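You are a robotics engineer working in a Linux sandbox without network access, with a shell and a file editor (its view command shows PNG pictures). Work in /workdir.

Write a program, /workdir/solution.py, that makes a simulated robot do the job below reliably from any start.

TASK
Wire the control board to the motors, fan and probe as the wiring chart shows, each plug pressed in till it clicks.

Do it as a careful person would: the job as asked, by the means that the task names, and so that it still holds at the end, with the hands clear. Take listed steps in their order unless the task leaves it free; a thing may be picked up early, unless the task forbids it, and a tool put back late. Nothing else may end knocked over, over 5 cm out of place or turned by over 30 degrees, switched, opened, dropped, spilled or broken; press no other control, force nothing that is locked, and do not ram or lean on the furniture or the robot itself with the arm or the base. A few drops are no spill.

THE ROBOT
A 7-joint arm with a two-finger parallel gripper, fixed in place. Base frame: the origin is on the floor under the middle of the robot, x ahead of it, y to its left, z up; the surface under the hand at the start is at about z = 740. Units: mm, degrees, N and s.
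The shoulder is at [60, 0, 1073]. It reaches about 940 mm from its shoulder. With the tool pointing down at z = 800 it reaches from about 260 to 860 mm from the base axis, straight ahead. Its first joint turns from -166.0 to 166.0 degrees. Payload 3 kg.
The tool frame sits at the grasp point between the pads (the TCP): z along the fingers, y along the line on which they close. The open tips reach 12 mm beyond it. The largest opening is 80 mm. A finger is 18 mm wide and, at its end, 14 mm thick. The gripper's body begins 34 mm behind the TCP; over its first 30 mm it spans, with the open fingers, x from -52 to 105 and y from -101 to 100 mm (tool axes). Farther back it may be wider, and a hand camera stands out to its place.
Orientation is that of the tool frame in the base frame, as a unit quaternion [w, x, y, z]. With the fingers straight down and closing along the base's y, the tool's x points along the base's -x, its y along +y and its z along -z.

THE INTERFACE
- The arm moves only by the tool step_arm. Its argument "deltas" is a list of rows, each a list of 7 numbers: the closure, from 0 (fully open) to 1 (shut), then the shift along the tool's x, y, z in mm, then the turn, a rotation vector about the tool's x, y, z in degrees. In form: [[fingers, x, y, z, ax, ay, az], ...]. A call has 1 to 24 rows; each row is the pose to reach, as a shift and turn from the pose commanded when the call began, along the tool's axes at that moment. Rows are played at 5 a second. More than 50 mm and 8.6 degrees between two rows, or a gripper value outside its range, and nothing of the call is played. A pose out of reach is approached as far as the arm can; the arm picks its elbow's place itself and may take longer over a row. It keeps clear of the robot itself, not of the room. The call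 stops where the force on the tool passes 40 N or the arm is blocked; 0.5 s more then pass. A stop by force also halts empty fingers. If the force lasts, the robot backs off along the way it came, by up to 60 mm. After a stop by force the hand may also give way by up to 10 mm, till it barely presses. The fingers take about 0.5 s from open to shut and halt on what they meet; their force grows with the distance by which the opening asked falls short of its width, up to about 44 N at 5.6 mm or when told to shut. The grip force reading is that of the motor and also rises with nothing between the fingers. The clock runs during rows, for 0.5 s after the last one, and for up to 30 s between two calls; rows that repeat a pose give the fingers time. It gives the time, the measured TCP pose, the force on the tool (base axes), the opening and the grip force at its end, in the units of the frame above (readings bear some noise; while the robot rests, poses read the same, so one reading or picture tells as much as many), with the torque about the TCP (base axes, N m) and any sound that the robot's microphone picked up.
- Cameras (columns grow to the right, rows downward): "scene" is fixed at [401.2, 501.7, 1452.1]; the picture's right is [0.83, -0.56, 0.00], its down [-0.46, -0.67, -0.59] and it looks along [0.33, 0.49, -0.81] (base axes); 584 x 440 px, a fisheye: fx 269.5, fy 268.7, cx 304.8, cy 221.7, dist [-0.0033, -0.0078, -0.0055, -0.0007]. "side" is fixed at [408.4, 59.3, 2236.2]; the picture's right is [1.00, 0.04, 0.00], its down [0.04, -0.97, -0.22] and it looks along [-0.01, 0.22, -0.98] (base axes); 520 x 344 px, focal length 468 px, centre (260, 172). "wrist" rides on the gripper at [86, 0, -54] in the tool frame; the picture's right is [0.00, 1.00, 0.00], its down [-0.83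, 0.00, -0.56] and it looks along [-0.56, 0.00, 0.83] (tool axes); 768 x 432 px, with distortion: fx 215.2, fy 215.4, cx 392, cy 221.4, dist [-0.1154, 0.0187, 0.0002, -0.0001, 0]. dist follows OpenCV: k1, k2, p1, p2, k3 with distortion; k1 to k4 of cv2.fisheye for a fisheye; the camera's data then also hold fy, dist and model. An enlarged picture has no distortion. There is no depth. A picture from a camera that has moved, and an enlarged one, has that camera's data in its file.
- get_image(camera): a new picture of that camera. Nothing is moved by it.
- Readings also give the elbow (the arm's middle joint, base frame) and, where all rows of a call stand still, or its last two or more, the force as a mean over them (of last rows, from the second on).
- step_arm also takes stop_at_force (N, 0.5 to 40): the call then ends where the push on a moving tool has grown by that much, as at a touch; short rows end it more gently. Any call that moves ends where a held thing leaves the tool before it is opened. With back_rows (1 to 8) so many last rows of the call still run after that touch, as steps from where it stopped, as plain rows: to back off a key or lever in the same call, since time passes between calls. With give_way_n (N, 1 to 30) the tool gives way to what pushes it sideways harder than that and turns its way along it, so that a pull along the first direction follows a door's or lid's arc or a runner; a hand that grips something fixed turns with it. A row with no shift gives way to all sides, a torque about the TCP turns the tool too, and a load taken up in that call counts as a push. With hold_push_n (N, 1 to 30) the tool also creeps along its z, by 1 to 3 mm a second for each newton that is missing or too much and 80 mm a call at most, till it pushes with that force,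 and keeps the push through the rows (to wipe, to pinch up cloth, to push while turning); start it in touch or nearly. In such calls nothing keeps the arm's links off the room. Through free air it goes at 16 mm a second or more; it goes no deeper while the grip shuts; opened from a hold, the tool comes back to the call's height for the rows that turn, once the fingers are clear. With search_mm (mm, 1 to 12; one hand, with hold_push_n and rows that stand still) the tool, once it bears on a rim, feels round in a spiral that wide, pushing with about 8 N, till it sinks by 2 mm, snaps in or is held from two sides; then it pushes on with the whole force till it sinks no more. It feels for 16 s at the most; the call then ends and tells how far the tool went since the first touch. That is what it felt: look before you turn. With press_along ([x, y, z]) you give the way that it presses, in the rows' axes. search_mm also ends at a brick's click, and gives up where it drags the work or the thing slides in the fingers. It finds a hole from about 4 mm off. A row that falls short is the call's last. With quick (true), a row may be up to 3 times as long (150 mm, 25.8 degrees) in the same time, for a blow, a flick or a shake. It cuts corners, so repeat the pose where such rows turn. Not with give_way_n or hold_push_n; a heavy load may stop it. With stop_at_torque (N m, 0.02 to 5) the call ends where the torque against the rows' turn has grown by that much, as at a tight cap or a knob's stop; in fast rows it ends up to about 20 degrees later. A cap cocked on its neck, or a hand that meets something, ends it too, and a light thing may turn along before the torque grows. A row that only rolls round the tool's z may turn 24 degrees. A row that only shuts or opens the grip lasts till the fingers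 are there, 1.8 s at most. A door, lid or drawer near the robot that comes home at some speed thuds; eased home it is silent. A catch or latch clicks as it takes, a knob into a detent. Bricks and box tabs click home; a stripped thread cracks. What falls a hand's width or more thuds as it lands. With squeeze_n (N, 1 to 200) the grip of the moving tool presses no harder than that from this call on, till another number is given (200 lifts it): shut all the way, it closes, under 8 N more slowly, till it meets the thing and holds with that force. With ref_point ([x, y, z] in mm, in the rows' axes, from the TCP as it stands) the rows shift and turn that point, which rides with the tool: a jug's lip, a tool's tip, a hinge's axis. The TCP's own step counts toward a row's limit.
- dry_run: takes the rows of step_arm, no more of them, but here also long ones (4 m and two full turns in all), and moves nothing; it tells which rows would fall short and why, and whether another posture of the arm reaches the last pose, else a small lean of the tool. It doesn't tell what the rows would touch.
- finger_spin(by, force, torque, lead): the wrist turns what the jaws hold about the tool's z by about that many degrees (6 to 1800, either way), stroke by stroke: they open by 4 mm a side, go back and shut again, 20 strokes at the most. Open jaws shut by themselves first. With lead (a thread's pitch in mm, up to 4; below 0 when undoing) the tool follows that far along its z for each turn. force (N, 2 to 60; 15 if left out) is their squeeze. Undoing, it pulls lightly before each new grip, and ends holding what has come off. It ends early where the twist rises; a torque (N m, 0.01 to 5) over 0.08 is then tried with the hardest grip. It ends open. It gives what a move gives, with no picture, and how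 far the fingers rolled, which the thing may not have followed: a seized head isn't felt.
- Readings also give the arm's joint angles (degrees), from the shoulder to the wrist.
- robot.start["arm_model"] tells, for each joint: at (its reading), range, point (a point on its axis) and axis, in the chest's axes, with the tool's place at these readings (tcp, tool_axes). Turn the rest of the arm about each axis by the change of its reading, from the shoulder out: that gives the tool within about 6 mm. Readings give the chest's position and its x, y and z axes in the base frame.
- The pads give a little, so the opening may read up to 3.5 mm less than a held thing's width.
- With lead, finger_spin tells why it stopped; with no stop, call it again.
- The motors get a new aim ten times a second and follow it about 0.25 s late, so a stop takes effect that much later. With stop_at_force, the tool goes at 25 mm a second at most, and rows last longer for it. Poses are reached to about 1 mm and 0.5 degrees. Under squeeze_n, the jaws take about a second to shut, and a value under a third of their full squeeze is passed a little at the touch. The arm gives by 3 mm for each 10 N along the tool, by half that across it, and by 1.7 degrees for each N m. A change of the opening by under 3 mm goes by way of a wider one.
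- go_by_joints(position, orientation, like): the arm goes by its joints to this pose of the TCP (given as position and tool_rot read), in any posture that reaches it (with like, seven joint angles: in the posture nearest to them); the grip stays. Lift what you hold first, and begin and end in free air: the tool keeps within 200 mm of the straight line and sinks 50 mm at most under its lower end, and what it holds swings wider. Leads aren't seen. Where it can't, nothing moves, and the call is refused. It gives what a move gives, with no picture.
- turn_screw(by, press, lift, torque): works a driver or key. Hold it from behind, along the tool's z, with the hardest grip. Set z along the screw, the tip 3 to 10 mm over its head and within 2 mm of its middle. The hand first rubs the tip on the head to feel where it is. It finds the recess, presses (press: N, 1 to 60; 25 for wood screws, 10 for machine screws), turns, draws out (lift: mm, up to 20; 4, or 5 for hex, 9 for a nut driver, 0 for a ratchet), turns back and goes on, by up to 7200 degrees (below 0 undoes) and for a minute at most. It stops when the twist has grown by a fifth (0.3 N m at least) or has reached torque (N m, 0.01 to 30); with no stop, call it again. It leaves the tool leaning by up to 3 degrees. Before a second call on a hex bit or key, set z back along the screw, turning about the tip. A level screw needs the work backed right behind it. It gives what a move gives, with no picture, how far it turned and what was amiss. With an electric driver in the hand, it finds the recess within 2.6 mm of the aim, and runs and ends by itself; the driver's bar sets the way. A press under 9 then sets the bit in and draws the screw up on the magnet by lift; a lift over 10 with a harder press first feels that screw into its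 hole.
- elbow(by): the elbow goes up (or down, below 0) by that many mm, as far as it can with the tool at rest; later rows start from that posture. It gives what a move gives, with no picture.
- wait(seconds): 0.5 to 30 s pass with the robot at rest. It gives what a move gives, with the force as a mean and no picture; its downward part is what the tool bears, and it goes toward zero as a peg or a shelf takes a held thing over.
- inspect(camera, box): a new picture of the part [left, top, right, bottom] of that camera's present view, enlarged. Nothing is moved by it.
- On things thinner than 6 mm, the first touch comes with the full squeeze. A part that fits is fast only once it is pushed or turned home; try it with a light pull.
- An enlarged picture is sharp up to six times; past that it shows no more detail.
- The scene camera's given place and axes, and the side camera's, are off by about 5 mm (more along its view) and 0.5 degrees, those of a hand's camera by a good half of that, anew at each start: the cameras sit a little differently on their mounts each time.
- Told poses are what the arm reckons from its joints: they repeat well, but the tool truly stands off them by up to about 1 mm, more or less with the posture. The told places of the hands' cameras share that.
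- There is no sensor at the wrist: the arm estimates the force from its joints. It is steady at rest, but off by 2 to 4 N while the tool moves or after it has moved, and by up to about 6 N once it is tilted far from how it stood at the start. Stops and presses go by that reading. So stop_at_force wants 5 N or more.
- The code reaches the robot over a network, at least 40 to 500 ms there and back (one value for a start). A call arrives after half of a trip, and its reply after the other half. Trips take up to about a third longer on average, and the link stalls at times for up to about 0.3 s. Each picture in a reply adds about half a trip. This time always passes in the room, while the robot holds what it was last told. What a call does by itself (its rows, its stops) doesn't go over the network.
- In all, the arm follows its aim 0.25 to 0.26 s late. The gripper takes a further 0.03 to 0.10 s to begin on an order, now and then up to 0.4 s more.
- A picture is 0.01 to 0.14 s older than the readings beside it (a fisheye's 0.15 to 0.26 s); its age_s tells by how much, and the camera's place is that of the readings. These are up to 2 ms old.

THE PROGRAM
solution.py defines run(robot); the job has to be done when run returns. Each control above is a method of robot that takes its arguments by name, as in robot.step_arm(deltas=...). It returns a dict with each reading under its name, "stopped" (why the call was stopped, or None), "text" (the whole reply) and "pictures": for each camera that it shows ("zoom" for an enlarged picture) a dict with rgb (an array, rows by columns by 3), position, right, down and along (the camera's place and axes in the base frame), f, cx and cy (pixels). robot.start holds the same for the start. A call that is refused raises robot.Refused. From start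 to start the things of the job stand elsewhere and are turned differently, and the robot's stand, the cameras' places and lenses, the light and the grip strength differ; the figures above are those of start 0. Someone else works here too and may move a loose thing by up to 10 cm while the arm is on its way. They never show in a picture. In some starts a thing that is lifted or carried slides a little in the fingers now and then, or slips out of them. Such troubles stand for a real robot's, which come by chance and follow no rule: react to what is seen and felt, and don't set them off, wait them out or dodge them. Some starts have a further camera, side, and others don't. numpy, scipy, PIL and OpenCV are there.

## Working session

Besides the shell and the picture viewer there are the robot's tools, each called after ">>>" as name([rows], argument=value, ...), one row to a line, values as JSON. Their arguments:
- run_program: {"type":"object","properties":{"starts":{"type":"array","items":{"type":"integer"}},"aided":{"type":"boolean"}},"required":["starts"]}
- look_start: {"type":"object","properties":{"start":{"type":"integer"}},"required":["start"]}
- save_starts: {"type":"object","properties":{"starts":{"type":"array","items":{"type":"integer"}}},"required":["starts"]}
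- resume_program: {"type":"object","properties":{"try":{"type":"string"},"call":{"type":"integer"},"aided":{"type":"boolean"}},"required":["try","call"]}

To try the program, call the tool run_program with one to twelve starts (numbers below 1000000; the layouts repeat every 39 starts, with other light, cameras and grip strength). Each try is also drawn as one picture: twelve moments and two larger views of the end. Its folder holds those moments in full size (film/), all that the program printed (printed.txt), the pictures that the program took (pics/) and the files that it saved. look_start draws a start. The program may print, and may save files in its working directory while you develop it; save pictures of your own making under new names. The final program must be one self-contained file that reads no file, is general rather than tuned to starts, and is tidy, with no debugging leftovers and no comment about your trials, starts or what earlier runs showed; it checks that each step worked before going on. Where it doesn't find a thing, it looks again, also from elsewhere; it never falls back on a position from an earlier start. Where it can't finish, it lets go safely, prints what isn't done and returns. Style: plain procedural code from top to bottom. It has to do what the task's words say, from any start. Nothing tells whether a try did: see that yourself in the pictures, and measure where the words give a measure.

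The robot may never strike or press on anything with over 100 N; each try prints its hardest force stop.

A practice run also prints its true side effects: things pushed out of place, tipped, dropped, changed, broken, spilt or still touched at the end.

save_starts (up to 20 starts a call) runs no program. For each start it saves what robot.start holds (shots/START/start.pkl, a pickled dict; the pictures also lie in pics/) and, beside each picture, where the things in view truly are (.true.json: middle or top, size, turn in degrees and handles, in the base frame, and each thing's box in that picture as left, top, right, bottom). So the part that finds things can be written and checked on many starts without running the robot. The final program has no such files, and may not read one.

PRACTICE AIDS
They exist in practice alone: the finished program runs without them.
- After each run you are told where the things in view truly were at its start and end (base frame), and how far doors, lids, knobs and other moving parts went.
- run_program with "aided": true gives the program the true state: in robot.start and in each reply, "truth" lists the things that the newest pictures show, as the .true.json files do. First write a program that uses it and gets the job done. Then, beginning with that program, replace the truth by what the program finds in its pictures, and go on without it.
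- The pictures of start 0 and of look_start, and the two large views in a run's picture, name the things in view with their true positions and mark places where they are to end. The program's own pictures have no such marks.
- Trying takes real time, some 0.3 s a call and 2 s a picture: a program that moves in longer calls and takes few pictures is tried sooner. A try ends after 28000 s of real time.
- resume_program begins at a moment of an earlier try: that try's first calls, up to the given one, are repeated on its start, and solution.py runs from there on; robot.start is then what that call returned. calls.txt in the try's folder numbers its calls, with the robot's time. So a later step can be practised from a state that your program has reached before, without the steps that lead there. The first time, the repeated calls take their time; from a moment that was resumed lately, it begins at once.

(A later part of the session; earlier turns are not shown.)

```bash
cd /workdir && ls && cat mk.sh && cat src/a_base.py
```

```text
boards.pkl
dev.py
e1.py
e2.py
e3.py
e4.py
e5.py
e6.py
kin.py
lay.pkl
lay.py
lg.sh
lib.py
m1.npy
m1.py
mk.sh
mont.py
pics
runs
shots
solution.py
src
start0
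sv.py
t1.py
v
cd /workdir; cat src/a_base.py src/dbg.py src/[b-z]_*.py $1 > solution.py; python -c "import solution"
"""Wire the control board to the motors, the fan and the probe as the wiring chart shows."""
import cv2
import numpy as np
from scipy import ndimage
from scipy.optimize import least_squares, linear_sum_assignment
from scipy.spatial import cKDTree
from scipy.spatial.transform import Rotation

UP = np.array([0.0, 0.0, 1.0])
TABLE_Z = 740.0

# The parts, in mm. A frame is (origin, axes); for the board and the rail, x runs to the right and y away
# from the robot, and the origin lies amid the row of socket mouths.
BOARD_MOUTH_Z, RAIL_MOUTH_Z = 28.0, 36.0
BOARD_SOCKETS = {"X": (-45, 0), "Y": (-15, 0), "Z": (15, 0), "FEED": (45, 0), "FAN": (-58, -40), "PROBE": (58, -40)}
PLUG_WIDTH = {"X": 15, "Y": 15, "Z": 15, "FEED": 15, "FAN": 11, "PROBE": 13}
NAMES = list(BOARD_SOCKETS)
ROUNDING = 0.8
RAIL_SOCKETS = ((-180, 11), (-108, 15), (-36, 15), (36, 15), (108, 15), (180, 13))
LEANS = {"rail": (25, 15, 35, 45), "board": (45, 48, 42)}
HAND_BOXES = (((-20, -101, -50), (20, 101, -34)), ((-32, -103, -105), (32, 103, -45)), ((-52, -15, -90), (-20, 15, -46)),
              ((70, -15, -85), (106, 15, -49)), ((30, -15, -105), (106, 15, -65)), ((-55, -55, -260), (55, 55, -105)))

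state = {}


class Trouble(Exception):
    """A step did not work out."""


# ---------------------------------------------------------------- geometry

def unit(v):
    v = np.asarray(v, float)
    return v / np.maximum(np.linalg.norm(v, axis=-1, keepdims=True), 1e-9)


def length(v):
    return np.linalg.norm(v, axis=-1)


def turned(rotvec):
    return Rotation.from_rotvec(rotvec, degrees=True).as_matrix()


def turn_of(axes):
    return Rotation.from_matrix(axes).as_rotvec(degrees=True)


def bearing(v):
    return float(np.degrees(np.arctan2(v[1], v[0])))


def toward(angle):
    return np.array([np.cos(np.radians(angle)), np.sin(np.radians(angle)), 0.0])


def wrapped(angle):
    return (angle + 180) % 360 - 180


def out_of(frame, points):
    return frame[0] + np.asarray(points, float) @ frame[1].T


def into(frame, points):
    return (np.asarray(points, float) - frame[0]) @ frame[1]


def chained(outer, inner):
    return out_of(outer, inner[0]), outer[1] @ inner[1]


def inverse(frame):
    return -frame[0] @ frame[1], frame[1].T


def shifted(frame, by):
    return frame[0] + by, frame[1]


def between(a, b, share):
    return a[0] + (b[0] - a[0]) * share, a[1] @ turned(turn_of(a[1].T @ b[1]) * share)


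def tool_axes(heading, pitch):
    """The hand camera looks toward the heading; a positive pitch swings the fingers that way too."""
    return turned(UP * heading) @ turned([0, 180 - pitch, 0])


def grid(*ranges):
    return np.stack(np.meshgrid(*ranges, indexing="ij"), -1).astype(float)


# ---------------------------------------------------------------- cameras

def camera_of(picture, mount_error=None):
    frame = np.array(picture["position"], float), np.array([picture["right"], picture["down"], picture["along"]]).T
    if not picture.get("on_hand"):
        return frame
    error = state["mount_error"] if mount_error is None else mount_error
    return chained(frame, (error[:3], turned(error[3:6])))


def project(picture, points, camera=None):
    """Pixels of points in the base frame; what lies behind the lens falls far outside the picture."""
    seen = into(camera or camera_of(picture), points)
    flat = seen[..., :2] / np.maximum(seen[..., 2:], 1e-3)
    r = length(flat)[..., None] + 1e-9
    k = picture.get("dist")
    if picture.get("model") == "fisheye":
        t = np.arctan(r)
        flat = flat * t * (1 + k[0] * t ** 2 + k[1] * t ** 4 + k[2] * t ** 6 + k[3] * t ** 8) / r
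    elif k is not None:
        r = np.minimum(r, 5)
        flat = flat * (1 + k[0] * r ** 2 + k[1] * r ** 4 + k[4] * r ** 6)
    pixels = flat * [picture["f"], picture.get("fy", picture["f"])] + [picture["cx"], picture["cy"]]
    return np.where(seen[..., 2:] > 1, np.clip(pixels, -9999, 9999), -9999)


def in_view(picture, pixels, rim=1):
    rows, columns = picture["rgb"].shape[:2]
    return ((pixels >= rim) & (pixels <= np.array([columns, rows]) - 1 - rim)).all(-1)


def sample(image, pixels):
    return ndimage.map_coordinates(image, [pixels[..., 1], pixels[..., 0]], order=1, output=np.float32)


def unwarp(picture, points):
    pixels = project(picture, points).astype(np.float32)
    return cv2.remap(picture["rgb"], pixels[..., 0], pixels[..., 1], cv2.INTER_LINEAR)


def blurred(image, sigma):
    return cv2.GaussianBlur(np.asarray(image, np.float32), (0, 0), sigma)


def photo(robot, points=None):
    """A picture from the hand: the whole view, or enlarged around the points."""
    if points is None:
        return dict(robot.get_image(camera="wrist")["pictures"]["wrist"], on_hand=True, tool=tool_pose())
    lens = state["lens"]
    size = np.array(lens["rgb"].shape[1::-1])
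    pixels = np.clip(project(lens, np.reshape(points, (-1, 3)), chained(tool_pose(), state["mount"])), 0, size)
    half = size / 2 * np.clip((np.ptp(pixels, axis=0) / size).max(), 1 / 6, 1)
    middle = np.clip((pixels.min(0) + pixels.max(0)) / 2, half, size - half)
    box = [int(v) for v in np.r_[middle - half, middle + half]]
    return dict(robot.inspect(camera="wrist", box=box)["pictures"]["zoom"], on_hand=True, tool=tool_pose())


def around(point, reach):
    return point + np.vstack([np.eye(3), -np.eye(3)]) * reach


def view_pose(target, heading, pitch, distance):
    """The tool pose that has the target well in view, beside the fingers."""
    axes = tool_axes(heading, pitch)
    return target - axes @ (state["mount"][0] + unit([-0.45, 0, 0.89]) * distance), axes


# ---------------------------------------------------------------- the arm

def arm_poses(angles):
    """For rows of joint angles: tool places, tool axes, Jacobians and the joints' places."""
    model = state["arm"]
    axes = np.tile(np.eye(3), (len(angles), 1, 1))
    offset = np.tile(state["chest"], (len(angles), 1))
    places, ways = [], []
    for joint, (point, way) in enumerate(zip(np.array(model["point"]), unit(model["axis"]))):
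        places.append(axes @ point + offset)
        ways.append(axes @ way)
        axes = axes @ turned(np.outer(angles[:, joint] - model["at"][joint], way))
        offset = places[-1] - axes @ point
    tcp = axes @ np.array(model["tcp"]) + offset
    places, ways = np.stack(places, 1), np.stack(ways, 1)
    jacobian = np.concatenate([np.cross(ways, tcp[:, None] - places) / 300, ways], 2).transpose(0, 2, 1)
    return tcp, axes @ np.array(model["tool_axes"]).T, jacobian, places


def joint_room(angles):
    limits = np.array(state["arm"]["range"])
    return np.minimum(angles - limits[:, 0], limits[:, 1] - angles).min(-1)


def solve_arm(pose, seeds):
    """The joint angles within the limits that reach the pose, sought from each seed."""
    angles = np.array(seeds, float)
    for _ in range(25):
        tcp, axes, jacobian, _ = arm_poses(angles)
        miss = np.c_[(pose[0] - tcp) / 300, np.radians(turn_of(pose[1] @ axes.transpose(0, 2, 1)))]
        if np.abs(miss).max() < 3e-4:
            break
        square = jacobian @ jacobian.transpose(0, 2, 1) + 1e-3 * np.eye(6)
        step = np.degrees(jacobian.transpose(0, 2, 1) @ np.linalg.solve(square, miss[..., None]))[..., 0]
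        angles += step * np.minimum(1, 25 / np.abs(step).max(1, keepdims=True).clip(1e-9))
    middle = np.mean(state["arm"]["range"], 1)
    angles = wrapped(angles - middle) + middle
    return angles[(np.abs(miss).max(1) < 2e-3) & (joint_room(angles) > 2)]


def postures(pose):
    """Postures with the elbow up that reach the pose, and how awkward each is."""
    azimuth = bearing(pose[0] - state["chest"])
    seeds = np.random.default_rng(0).uniform([azimuth - 90, 10, -70, 50, -160, -10, -200],
                                             [azimuth + 90, 80, 70, 150, 160, 100, 110], (120, 7))
    angles = solve_arm(pose, seeds)
    if not len(angles):
        return angles, np.zeros(0)
    _, _, jacobian, places = arm_poses(angles)
    freedom = np.linalg.svd(jacobian, compute_uv=False)[:, -1]
    cost = (12 / joint_room(angles)) ** 2 + (0.08 / freedom) ** 2 + (angles[:, 2] / 70) ** 2
    good = (places[:, 3, 2] > TABLE_Z + 280) & (np.abs(angles[:, 2]) < 100) & (angles[:, 3] > 33)
    return angles[good], cost[good]


def plan_postures(poses, first=None):
    """The smoothest run of postures through the poses, or None where one is out of reach."""
    layers = [] if first is None else [(np.array([first], float), np.zeros(1))]
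    for pose in poses:
        layers.append(postures(pose))
        if not len(layers[-1][0]):
            return None
    total, links = layers[0][1], []
    for (before, _), (after, cost) in zip(layers, layers[1:]):
        ways = total[:, None] + (((after[None] - before[:, None]) / 60) ** 2).sum(2)
        links.append(ways.argmin(0))
        total = ways.min(0) + cost
    chosen = [int(total.argmin())]
    for link in links[::-1]:
        chosen.insert(0, link[chosen[0]])
    return [layer[0][k] for layer, k in zip(layers, chosen)][-len(poses):]


def note(reply):
    state["reply"] = reply
    state["heard"] += str(reply.get("heard", ""))
    DBGREPLY(reply)
    return reply


def tool_pose():
    reply = state["reply"]
    return np.array(reply["position"], float), Rotation.from_quat(np.roll(reply["tool_rot"], -1)).as_matrix()


def joint_angles():
    return np.array(state["reply"]["joint angles"], float)


def swing(robot, pose, posture, stray=25.0, splits=3):
    """Go to a pose and posture by the joints, in as many parts as keep the tool near the straight line."""
    halfway = between(tool_pose(), pose, 0.5)
    seed = [(joint_angles() + posture) / 2]
    tcp, axes = arm_poses(np.array(seed))[:2]
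    if splits and length(tcp[0] - halfway[0]) > stray:
        if length(turn_of(axes[0].T @ halfway[1])) > 60:
            halfway = halfway[0], axes[0]
        found = solve_arm(halfway, seed)
        if len(found):
            swing(robot, halfway, found[0], stray, splits - 1)
            swing(robot, pose, posture, stray, splits - 1)
            return
    orientation = np.roll(Rotation.from_matrix(pose[1]).as_quat(), 1)
    note(robot.go_by_joints(position=pose[0].tolist(), orientation=orientation.tolist(), like=posture.tolist()))


def glide(robot, poses, step=35.0, **options):
    """Move in straight lines through the poses. False where the arm was stopped on the way."""
    here, path = tool_pose(), []
    for a, b in zip([here] + poses, poses):
        count = int(max(length(b[0] - a[0]) / step, length(turn_of(a[1].T @ b[1])) / 7)) + 1
        path += [between(a, b, (k + 1) / count) for k in range(count)]
    for first in range(0, len(path), 24):
        part = path[first:first + 24]
        rows = [[state["closure"], *into(here, place).tolist(), *turn_of(here[1].T @ axes).tolist()] for place, axes in part]
        if note(robot.step_arm(deltas=rows, **options))["stopped"]:
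            return False
        here = part[-1]
    return True


def settle(robot, pose):
    for _ in range(2):
        if length(tool_pose()[0] - pose[0]) > 0.45:
            glide(robot, [pose], 10)


def set_fingers(robot, opening):
    state["closure"] = 1 - opening / 80
    note(robot.step_arm(deltas=[[state["closure"], 0, 0, 0, 0, 0, 0]] * 2))


def go_look(robot, target, heading, pitch, distance):
    """Bring the camera to bear on the target, from a flatter angle where the arm is too short."""
    outward = bearing(target - state["chest"])
    for way, lean in ((heading, 0), (heading, 12), (outward, 12), (outward, 25), (outward, 40)):
        pose = view_pose(target, way, pitch + lean, distance)
        plan = plan_postures([pose], joint_angles())
        if plan:
            swing(robot, pose, plan[0])
            return
    raise Trouble("no view of the place")
```

```bash
cd /workdir && cat src/b_survey.py && cat src/c_leads.py
```

```text
# ---------------------------------------------------------------- the board and the rail

def mouths_of(part):
    """(frame, plug width) of each socket: x along the mouth, z out of it."""
    if part == "board":
        return [((np.array([x, y, 0.0]), np.eye(3)), PLUG_WIDTH[name]) for name, (x, y) in BOARD_SOCKETS.items()]
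    return [((np.array([x, 0.0, 0.0]), turned([90, 0, 0])), width) for x, width in RAIL_SOCKETS]


def board_guesses(picture):
    """Green patches of about the board's size, as (misfit, frame)."""
    cells = grid(np.arange(-300, 950, 2.5), np.arange(-950, 950, 2.5), [TABLE_Z + 18])[:, :, 0]
    red, green, blue = unwarp(picture, cells).astype(np.float32).transpose(2, 0, 1) + 1
    mask = (green > 1.35 * red) & (green > 1.1 * blue) & (blue > 0.9 * red) & (green > 25)
    mask = cv2.morphologyEx(mask.astype(np.uint8), cv2.MORPH_CLOSE, np.ones((5, 5)))
    guesses = []
    for outline in cv2.findContours(mask, cv2.RETR_EXTERNAL, cv2.CHAIN_APPROX_SIMPLE)[0]:
        corners = cells[outline[:, 0, 1], outline[:, 0, 0], :2].astype(np.float32)
        (x, y), (long, short), angle = cv2.minAreaRect(corners)
        if long < short:
            long, short, angle = short, long, angle + 90
        if toward(angle + 90)[:2] @ [x, y] < 0:
            angle += 180
        misfit = abs(long - 150) + abs(short - 95)
        if misfit < 70:
            middle = np.array([x, y, TABLE_Z + BOARD_MOUTH_Z])
            guesses.append((misfit, (middle + toward(angle + 90) * 27, turned(UP * angle))))
    return guesses


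def match_sockets(pictures, part, guess, reach, swivel):
    """Search around the guess for the part's pattern of dark mouths in pale rims: (score, frame)."""
    cells = grid(np.arange(-reach[0] - 185, reach[0] + 186), np.arange(-reach[1] - 70, reach[1] + 71), [0])[:, :, 0]
    facing = mouths_of(part)[0][0][1]
    scores = {width: 0 for width in (11, 13, 15)}
    for picture in pictures:
        red, camera = blurred(picture["rgb"][..., 0], 1.0), camera_of(picture)

        def shade(x, y):
            return sample(red, project(picture, out_of(guess, cells + facing @ [x, y, 0]), camera))

        long_sides = np.min([shade(x, y) for x in (-3, 3) for y in (-6, 6)], 0)
        for width in scores:
            rim = np.min([long_sides, shade(-width / 2 - 0.4, 0), shade(width / 2 + 0.4, 0)], 0)
            hole = np.max([shade(x * (width / 2 - 3), y) for x in (-1, 1) for y in (-1.5, 1.5)], 0)
            scores[width] += np.clip((rim - hole) / (rim + hole + 20), 0, 0.4) / len(pictures)
    best = 0.0, guess
    shifts = grid(np.arange(-reach[0], reach[0] + 1), np.arange(-reach[1], reach[1] + 1), [0]).reshape(-1, 3)
    for angle in np.arange(-swivel, swivel + 0.1, 0.4):
        axes = turned(UP * angle)
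        total = sum(sample(scores[width], (shifts + axes @ mouth[0] - cells[0, 0])[:, 1::-1])
                    for mouth, width in mouths_of(part)) / 6
        if total.max() > best[0]:
            best = float(total.max()), chained(guess, (shifts[total.argmax()], axes))
    return best


def mouth_edges(picture, part, frame, reach):
    """Where the mouths' edges show: model points, their pixels, and weights across the edge (mm per pixel)."""
    light = blurred(picture["rgb"][..., 0], 0.8) ** 2
    camera = camera_of(picture)
    steps = np.linspace(-reach, reach, 41)
    found = [np.zeros((0, 7))]
    for mouth, width in mouths_of(part):
        half = np.array([width / 2 - 1.12, 3.88, 0])
        outward = np.repeat([[1, 0, 0], [-1, 0, 0], [0, 1, 0], [0, -1, 0]], 6, 0)
        along = outward[:, [1, 0, 2]]
        points = out_of(mouth, (outward + along * np.tile(np.linspace(-0.75, 0.75, 6), 4)[:, None]) * half)
        lines = points[:, None] + (outward @ mouth[1].T)[:, None] * steps[:, None]
        pixels = project(picture, out_of(frame, lines), camera)
        if not in_view(picture, pixels).all():
            continue
        profile = sample(light, pixels)
        peak = np.gradient(ndimage.gaussian_filter1d(profile, 2, axis=1), axis=1).argmax(1)
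        clear = (profile[:, -1] > 1.6 * profile[:, 0] + 100) & (peak > 1) & (peak < 39)
        tangent = project(picture, out_of(frame, points + along @ mouth[1].T * 0.1), camera) - pixels[:, 20]
        across = unit(tangent[:, ::-1] * [1, -1]) * length(out_of(frame, mouth[0]) - camera[0]) / picture["f"]
        if clear.sum() >= 14:
            found.append(np.c_[points, pixels[np.arange(24), peak], across][clear])
    return np.vstack(found)


def edge_misfit(picture, camera, frame, edges):
    return ((project(picture, out_of(frame, edges[:, :3]), camera) - edges[:, 3:5]) * edges[:, 5:]).sum(1)


def adjust(views):
    """Fit the seen parts' frames and the camera's seat on the hand to all (part, picture) views."""
    parts = sorted({part for part, _ in views})
    for reach in (3.0, 2.0, 1.0, 0.5):
        edges = [mouth_edges(picture, part, picture.pop("rough", state[part]), reach) for part, picture in views]

        def frames(x):
            return {part: chained(state[part], (move[:3], turned(UP * move[3])))
                    for part, move in zip(parts, x[6:].reshape(-1, 4))}

        def misfit(x):
            moved = frames(x)
            return np.concatenate([edge_misfit(picture, camera_of(picture, x), moved[part], seen)
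                                   for (part, picture), seen in zip(views, edges)]
                                  + [x[:3] * 0.02, x[3:6] * 0.3, x[6:] * 0.005])

        fit = least_squares(misfit, np.r_[state["mount_error"], np.zeros(4 * len(parts))], loss="soft_l1", f_scale=0.15)
        state.update(frames(fit.x), mount_error=fit.x[:6])
    DBG("adjust", [len(e) for e in edges], np.round(np.median(np.abs(fit.fun)), 3), np.round(fit.x[:6], 2))
    return all(sum(len(seen) >= 40 for (name, _), seen in zip(views, edges) if name == part) >= 2 for part in parts)


def board_outline(frame):
    return out_of(frame, grid([-78, 78], [-58, 18], [0]))


def ahead():
    """The bearing from the board to the rail."""
    return bearing(state["board"][1][:, 1])


def find_board(robot):
    pictures = list(robot.start["pictures"].values())
    azimuth = bearing(tool_pose()[0])
    for sweep in (0, -40, 40, -80, 80, 0):
        guesses = sorted((guess for picture in pictures for guess in board_guesses(picture)), key=lambda g: g[0])
        for _, guess in guesses[:3]:
            go_look(robot, out_of(guess, [0, -20, 0]), bearing(guess[1][:, 1]), -8, 230)
            picture = photo(robot, out_of(guess, grid([-110, 110], [-85, 45], [0])))
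            score, frame = match_sockets([picture], "board", guess, (40, 40), 16)
            DBG("board", round(score, 2), np.round(frame[0], 1), np.round(guess[0], 1))
            if score > 0.16:
                state["board"] = frame
                return [("board", picture)]
        go_look(robot, toward(azimuth + sweep) * 520 + UP * TABLE_Z, azimuth + sweep, -15, 380)
        pictures = [photo(robot), robot.get_image(camera="scene")["pictures"]["scene"]]
    raise Trouble("the control board was not found")


def add_view(robot, views, part, outline):
    picture = photo(robot, outline)
    score, frame = match_sockets([picture], part, state[part], (12, 12), 1.2)
    DBG("view", part, round(score, 2), np.round(frame[0] - state[part][0], 1))
    if score > 0.04:
        views.append((part, dict(picture, rough=frame)))


def survey(robot):
    """Find the board and the rail, and calibrate the hand camera on their sockets."""
    views = find_board(robot)
    for looks in (((-70, -40), (0, 15), (90, -40), (160, -15)), ((-30, 12), (30, -25), (95, 10))):
        for swivel, pitch in looks:
            go_look(robot, out_of(state["board"], [0, -20, 0]), ahead() + swivel, pitch, 190)
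            add_view(robot, views, "board", board_outline(state["board"]))
        if adjust(views):
            break
    else:
        raise Trouble("the board's sockets were not made out")
    guess = shifted(state["board"], toward(ahead()) * 125 + UP * (RAIL_MOUTH_Z - BOARD_MOUTH_Z))
    for pitch, distance in ((20, 220), (12, 190), (27, 250)):
        pictures = []
        for side in (100, -100):
            go_look(robot, out_of(guess, [side, 0, 0]), ahead(), pitch, distance)
            pictures.append(photo(robot, out_of(guess, grid([side - 160, side + 160], [-40, 40], [0]))))
        score, state["rail"] = match_sockets(pictures, "rail", guess, (120, 60), 12)
        DBG("rail", round(score, 2))
        if score > 0.06 and adjust(views + [("rail", picture) for picture in pictures]):
            break
    else:
        raise Trouble("the rail's sockets were not made out")
    state["table"] = (state["board"][0][2] - BOARD_MOUTH_Z + state["rail"][0][2] - RAIL_MOUTH_Z) / 2
    DBG("frames", np.round(state["board"][0], 2), round(ahead(), 2), np.round(into(state["board"], state["rail"][0]), 2), round(bearing(state["rail"][1][:, 1]) - ahead(), 2))
    return pictures


def begin(robot):
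    start = robot.start
    state.clear()
    state.update(reply=start, arm=start["arm_model"], chest=np.array(start["chest position"], float),
                 mount_error=np.zeros(6), closure=0.0, heard="", white=np.ones(3), hues=np.array([46, 134, 220, 272, 3, 20]))
    state["lens"] = start["pictures"].get("wrist") or robot.get_image(camera="wrist")["pictures"]["wrist"]
    state["mount"] = chained(inverse(tool_pose()), camera_of(state["lens"]))


# ---------------------------------------------------------------- seeing the leads
# A plug's frame sits amid its body: x toward the nose, y across its width, z out of its broad face.

def disc(size):
    return cv2.getStructuringElement(cv2.MORPH_ELLIPSE, (size, size))


def depth_in(mask):
    return cv2.distanceTransform(mask.astype(np.uint8), cv2.DIST_L2, cv2.DIST_MASK_PRECISE)


def tints(rgb):
    """For each pixel, the number of the lead whose colour it has, or -1."""
    hue, saturation, value = cv2.cvtColor(blurred(rgb / state["white"], 0.8), cv2.COLOR_RGB2HSV).transpose(2, 0, 1)
    off = np.abs(wrapped(hue[..., None] - state["hues"]))
    return np.where((saturation > 0.23) & (saturation * value > 6) & (off.min(-1) < 22), off.argmin(-1), -1)


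def leads_on(pictures, cells):
    """The leads' tints on a level grid of 1 mm cells, and how far each cell lies within its lead."""
    tint = np.full(cells.shape[:2], -1)
    for picture in pictures:
        tint = np.where(in_view(picture, project(picture, cells), 3), tints(unwarp(picture, cells)), tint)
    return tint, sum(depth_in(tint == number) for number in range(len(NAMES)))


def clutter_of(cells, tint, depth):
    """Points on the tops of the cables and plugs that lie on the table."""
    plugs = cv2.dilate((depth > 4.2).astype(np.uint8), disc(11)) > 0
    tops = np.dstack([cells[..., :2], state["table"] + np.where(plugs, 10.0, 4.0)])
    return tops[::2, ::2][tint[::2, ::2] >= 0], tint[::2, ::2][tint[::2, ::2] >= 0]


def overview(robot, sides=(-1, 1), variant=0):
    """A map of the leads around the board, from above; each variant looks from another place."""
    board = state["board"]
    level = state["table"] + 5 - board[0][2]
    x, y = ((0, -30), (110, -70), (-110, 0))[variant % 3]
    go_look(robot, out_of(board, [x, y, level]), ahead(), -24, 400)
    pictures = [photo(robot, out_of(board, grid([-20 * side, 520 * side], [-180, 130], [level]))) for side in sides]
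    cells = out_of(board, grid(np.arange(-540, 541), np.arange(-190, 190), [level])[:, :, 0])
    colours = np.max([unwarp(picture, cells) for picture in pictures], 0).astype(np.float32)
    table = np.median(colours[::4, 60:290:4][colours[::4, 60:290:4].any(-1)], 0)
    state["white"] = table / table.mean()
    tint, depth = leads_on(pictures, cells)
    return {"cells": cells, "tint": tint, "depth": depth, "picture": pictures[0]}


def rough_plugs(table, name):
    """Frames of the thick ends of a lead in the map, the clearest first."""
    mine = table["tint"] == NAMES.index(name)
    points, depth = table["cells"][mine], table["depth"][mine]
    x, y, _ = into(state["board"], points).T
    left = np.where(((np.abs(x) < 84) & (y > -90) & (y < 28)) | ((np.abs(x) < 260) & (y > 122)), 0, depth)
    plugs = []
    while len(plugs) < 4 and left.max(initial=0) > 4.2:
        body = (length(points - points[left.argmax()]) < 16) & (depth > 3.2)
        middle = points[body].mean(0)
        distance = length(points - middle)
        cable = points[(distance > 17) & (distance < 38)]
        if len(cable) > 15:
            plugs.append((middle, turned(UP * bearing(middle - cable.mean(0)))))
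        left[distance < 25] = 0
    return plugs


def plug_sight(picture, name, near):
    """The plug nearest to a point in a picture: a map of the distance from its outline (mm) and the ray to it."""
    camera = camera_of(picture)
    scale = length(near - camera[0]) / picture["f"]
    mask = (tints(picture["rgb"]) == NAMES.index(name)).astype(np.uint8)
    mask = cv2.morphologyEx(cv2.medianBlur(mask, 5), cv2.MORPH_CLOSE, disc(5)) > 0
    colourful = np.ptp(blurred(picture["rgb"] / state["white"], 0.8), axis=2)
    mask &= (depth_in(mask) > 3) | (colourful > 0.55 * cv2.dilate(colourful, disc(7)))
    depth = depth_in(mask)
    count, _, _, middles = cv2.connectedComponentsWithStats((depth * scale > 3.4).astype(np.uint8))
    if count < 2:
        raise Trouble("no plug shows where it was expected")
    middle = min(middles[1:], key=lambda pixel: length(pixel - project(picture, near)))
    ray = unit(camera[1] @ np.r_[(middle - [picture["cx"], picture["cy"]]) / picture["f"], 1])
    outline = blurred(np.where(mask, 0.5 - depth, depth_in(~mask) - 0.5), 1.5) * scale
    return {"picture": picture, "camera": camera, "ray": ray, "outline": outline}


def plug_edges(width):
    """Points on the body's edges and around the nose's root, the two faces that meet at each, and their rounding."""
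    x, y, z = np.eye(3)
    body, root = np.array([10, width / 2, 5]) - ROUNDING, np.array([10, width / 2 - 1.5, 3.5])
    edges = []
    for a, share in grid([-1, 1], np.linspace(-0.85, 0.85, 6)).reshape(-1, 2):
        edges += [((along * share + first * a + second * b) * body, (first * a, second * b), ROUNDING)
                  for along, first, second in ((x, y, z), (y, z, x), (z, x, y)) for b in (-1, 1)]
        edges += [((x + along * share + side * a) * root, (side * a, -x), 0.15) for along, side in ((y, z), (z, y))]
    return [np.array(column) for column in zip(*edges)]


def hidden_by(low, high, points, rays):
    """Which rays, from the points toward the lens, pass through the box."""
    ends = (np.array([low, high])[:, None, None] - points) / (rays + 1e-9)
    return ends.max(0).min(-1) > np.maximum(ends.min(0).max(-1), 0)


def fit_plug(sights, width, frames, stiffness=1e-3):
    """Fit each frame to the plug's outlines, held back by a stiffness per shift and turn: the best (misfit, frame)."""
    points, faces, rounding = plug_edges(width)
    places, axes = np.array([frame[0] for frame in frames]), np.array([frame[1] for frame in frames])
    moved = np.zeros((len(frames), 6))

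    def gaps(points):
        world = places[:, None] + points @ axes.transpose(0, 2, 1)
        pixels = [project(sight["picture"], world, sight["camera"]) for sight in sights]
        return np.hstack([np.where(in_view(sight["picture"], seen), sample(sight["outline"], seen) + rounding, 1.0)
                          for sight, seen in zip(sights, pixels)])

    def on_outline(sight):
        rays = np.einsum("nij,ni->nj", axes, sight["camera"][0] - places)[:, None] - points
        first, second = np.einsum("pfj,npj->fnp", faces, rays) > 0
        hidden = hidden_by([10, 1.5 - width / 2, -3.5], [17, width / 2 - 1.5, 3.5], points, rays)
        hidden |= hidden_by([-16, -3, -3], [-10, 3, 3], points, rays)
        return np.where(rounding == ROUNDING, (first != second) & ~hidden, first & ~second)

    for tolerance in np.geomspace(3, 0.3, 16):
        gap, used = gaps(points), np.hstack([on_outline(sight) for sight in sights])
        nudged = [points + way * 0.1 for way in np.eye(3)] + [points @ turned(way * 0.1).T for way in np.eye(3)]
        slope = np.stack([(gaps(other) - gap) / 0.1 for other in nudged], 1)
        weighted = slope * (used / (1 + (gap / tolerance) ** 2) ** 2)[:, None]
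        system = weighted @ slope.transpose(0, 2, 1) + np.diag(stiffness + np.repeat([0.02, 0.002], 3))
        step = -np.linalg.solve(system, weighted @ gap[..., None] + (moved * stiffness)[..., None])[..., 0]
        step /= np.maximum(1, np.abs(step / np.repeat([3, 12], 3)).max(1, keepdims=True))
        moved += step
        places, axes = places + np.einsum("nij,nj->ni", axes, step[:, :3]), axes @ turned(step[:, 3:])
    misfit = (np.minimum(np.abs(gaps(points)), 1) * used).sum(1) / used.sum(1)
    ends = grid([13.5, -13], [-1.5, 0, 1.5], [0]).reshape(-1, 3) @ axes.transpose(0, 2, 1) + places[:, None]
    paleness = sum(sample(sight["picture"]["rgb"].min(2), project(sight["picture"], ends)) for sight in sights)
    misfit += paleness[:, :3].sum(1) < paleness[:, 3:].sum(1)
    best = misfit.argmin()
    return float(misfit[best]), (places[best], axes[best])


def plug_pose(sights, width):
    """The plug's frame from one or more sights: (misfit, frame). It lies flat unless the outlines say otherwise."""
    lens, ray = sights[-1]["camera"][0], sights[-1]["ray"]
    middle = lens + ray * (state["table"] + 5 - lens[2]) / ray[2]
    if len(sights) > 1:
        across = [np.eye(3) - np.outer(sight["ray"], sight["ray"]) for sight in sights]
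        middle = np.linalg.solve(sum(across), sum(a @ sight["camera"][0] for a, sight in zip(across, sights)))
    level = np.array([0, 0, 0 if len(sights) > 1 else 1e4, 1e4, 1e4, 0])
    misfit, frame = fit_plug(sights, width, [(middle, turned(UP * yaw)) for yaw in range(0, 360, 20)], level)
    if len(sights) > 1:
        turns = grid(range(0, 360, 36), [-35, 0, 35], [-45, 0, 45, 90]).reshape(-1, 3)
        guesses = [(middle, axes) for axes in Rotation.from_euler("ZYX", turns, degrees=True).as_matrix()]
        free = fit_plug(sights, width, [frame] + guesses * (misfit > 0.15), 1e-4)
        DBG("fit", misfit, free[0], free[1][0], np.degrees(np.arcsin(free[1][1][2, :2])))
        if free[0] < 0.8 * misfit - 0.03:
            misfit, frame = free
    return misfit, (frame[0], frame[1] * ([1, 1, 1] if frame[1][2, 2] > 0 else [1, -1, -1]))
```

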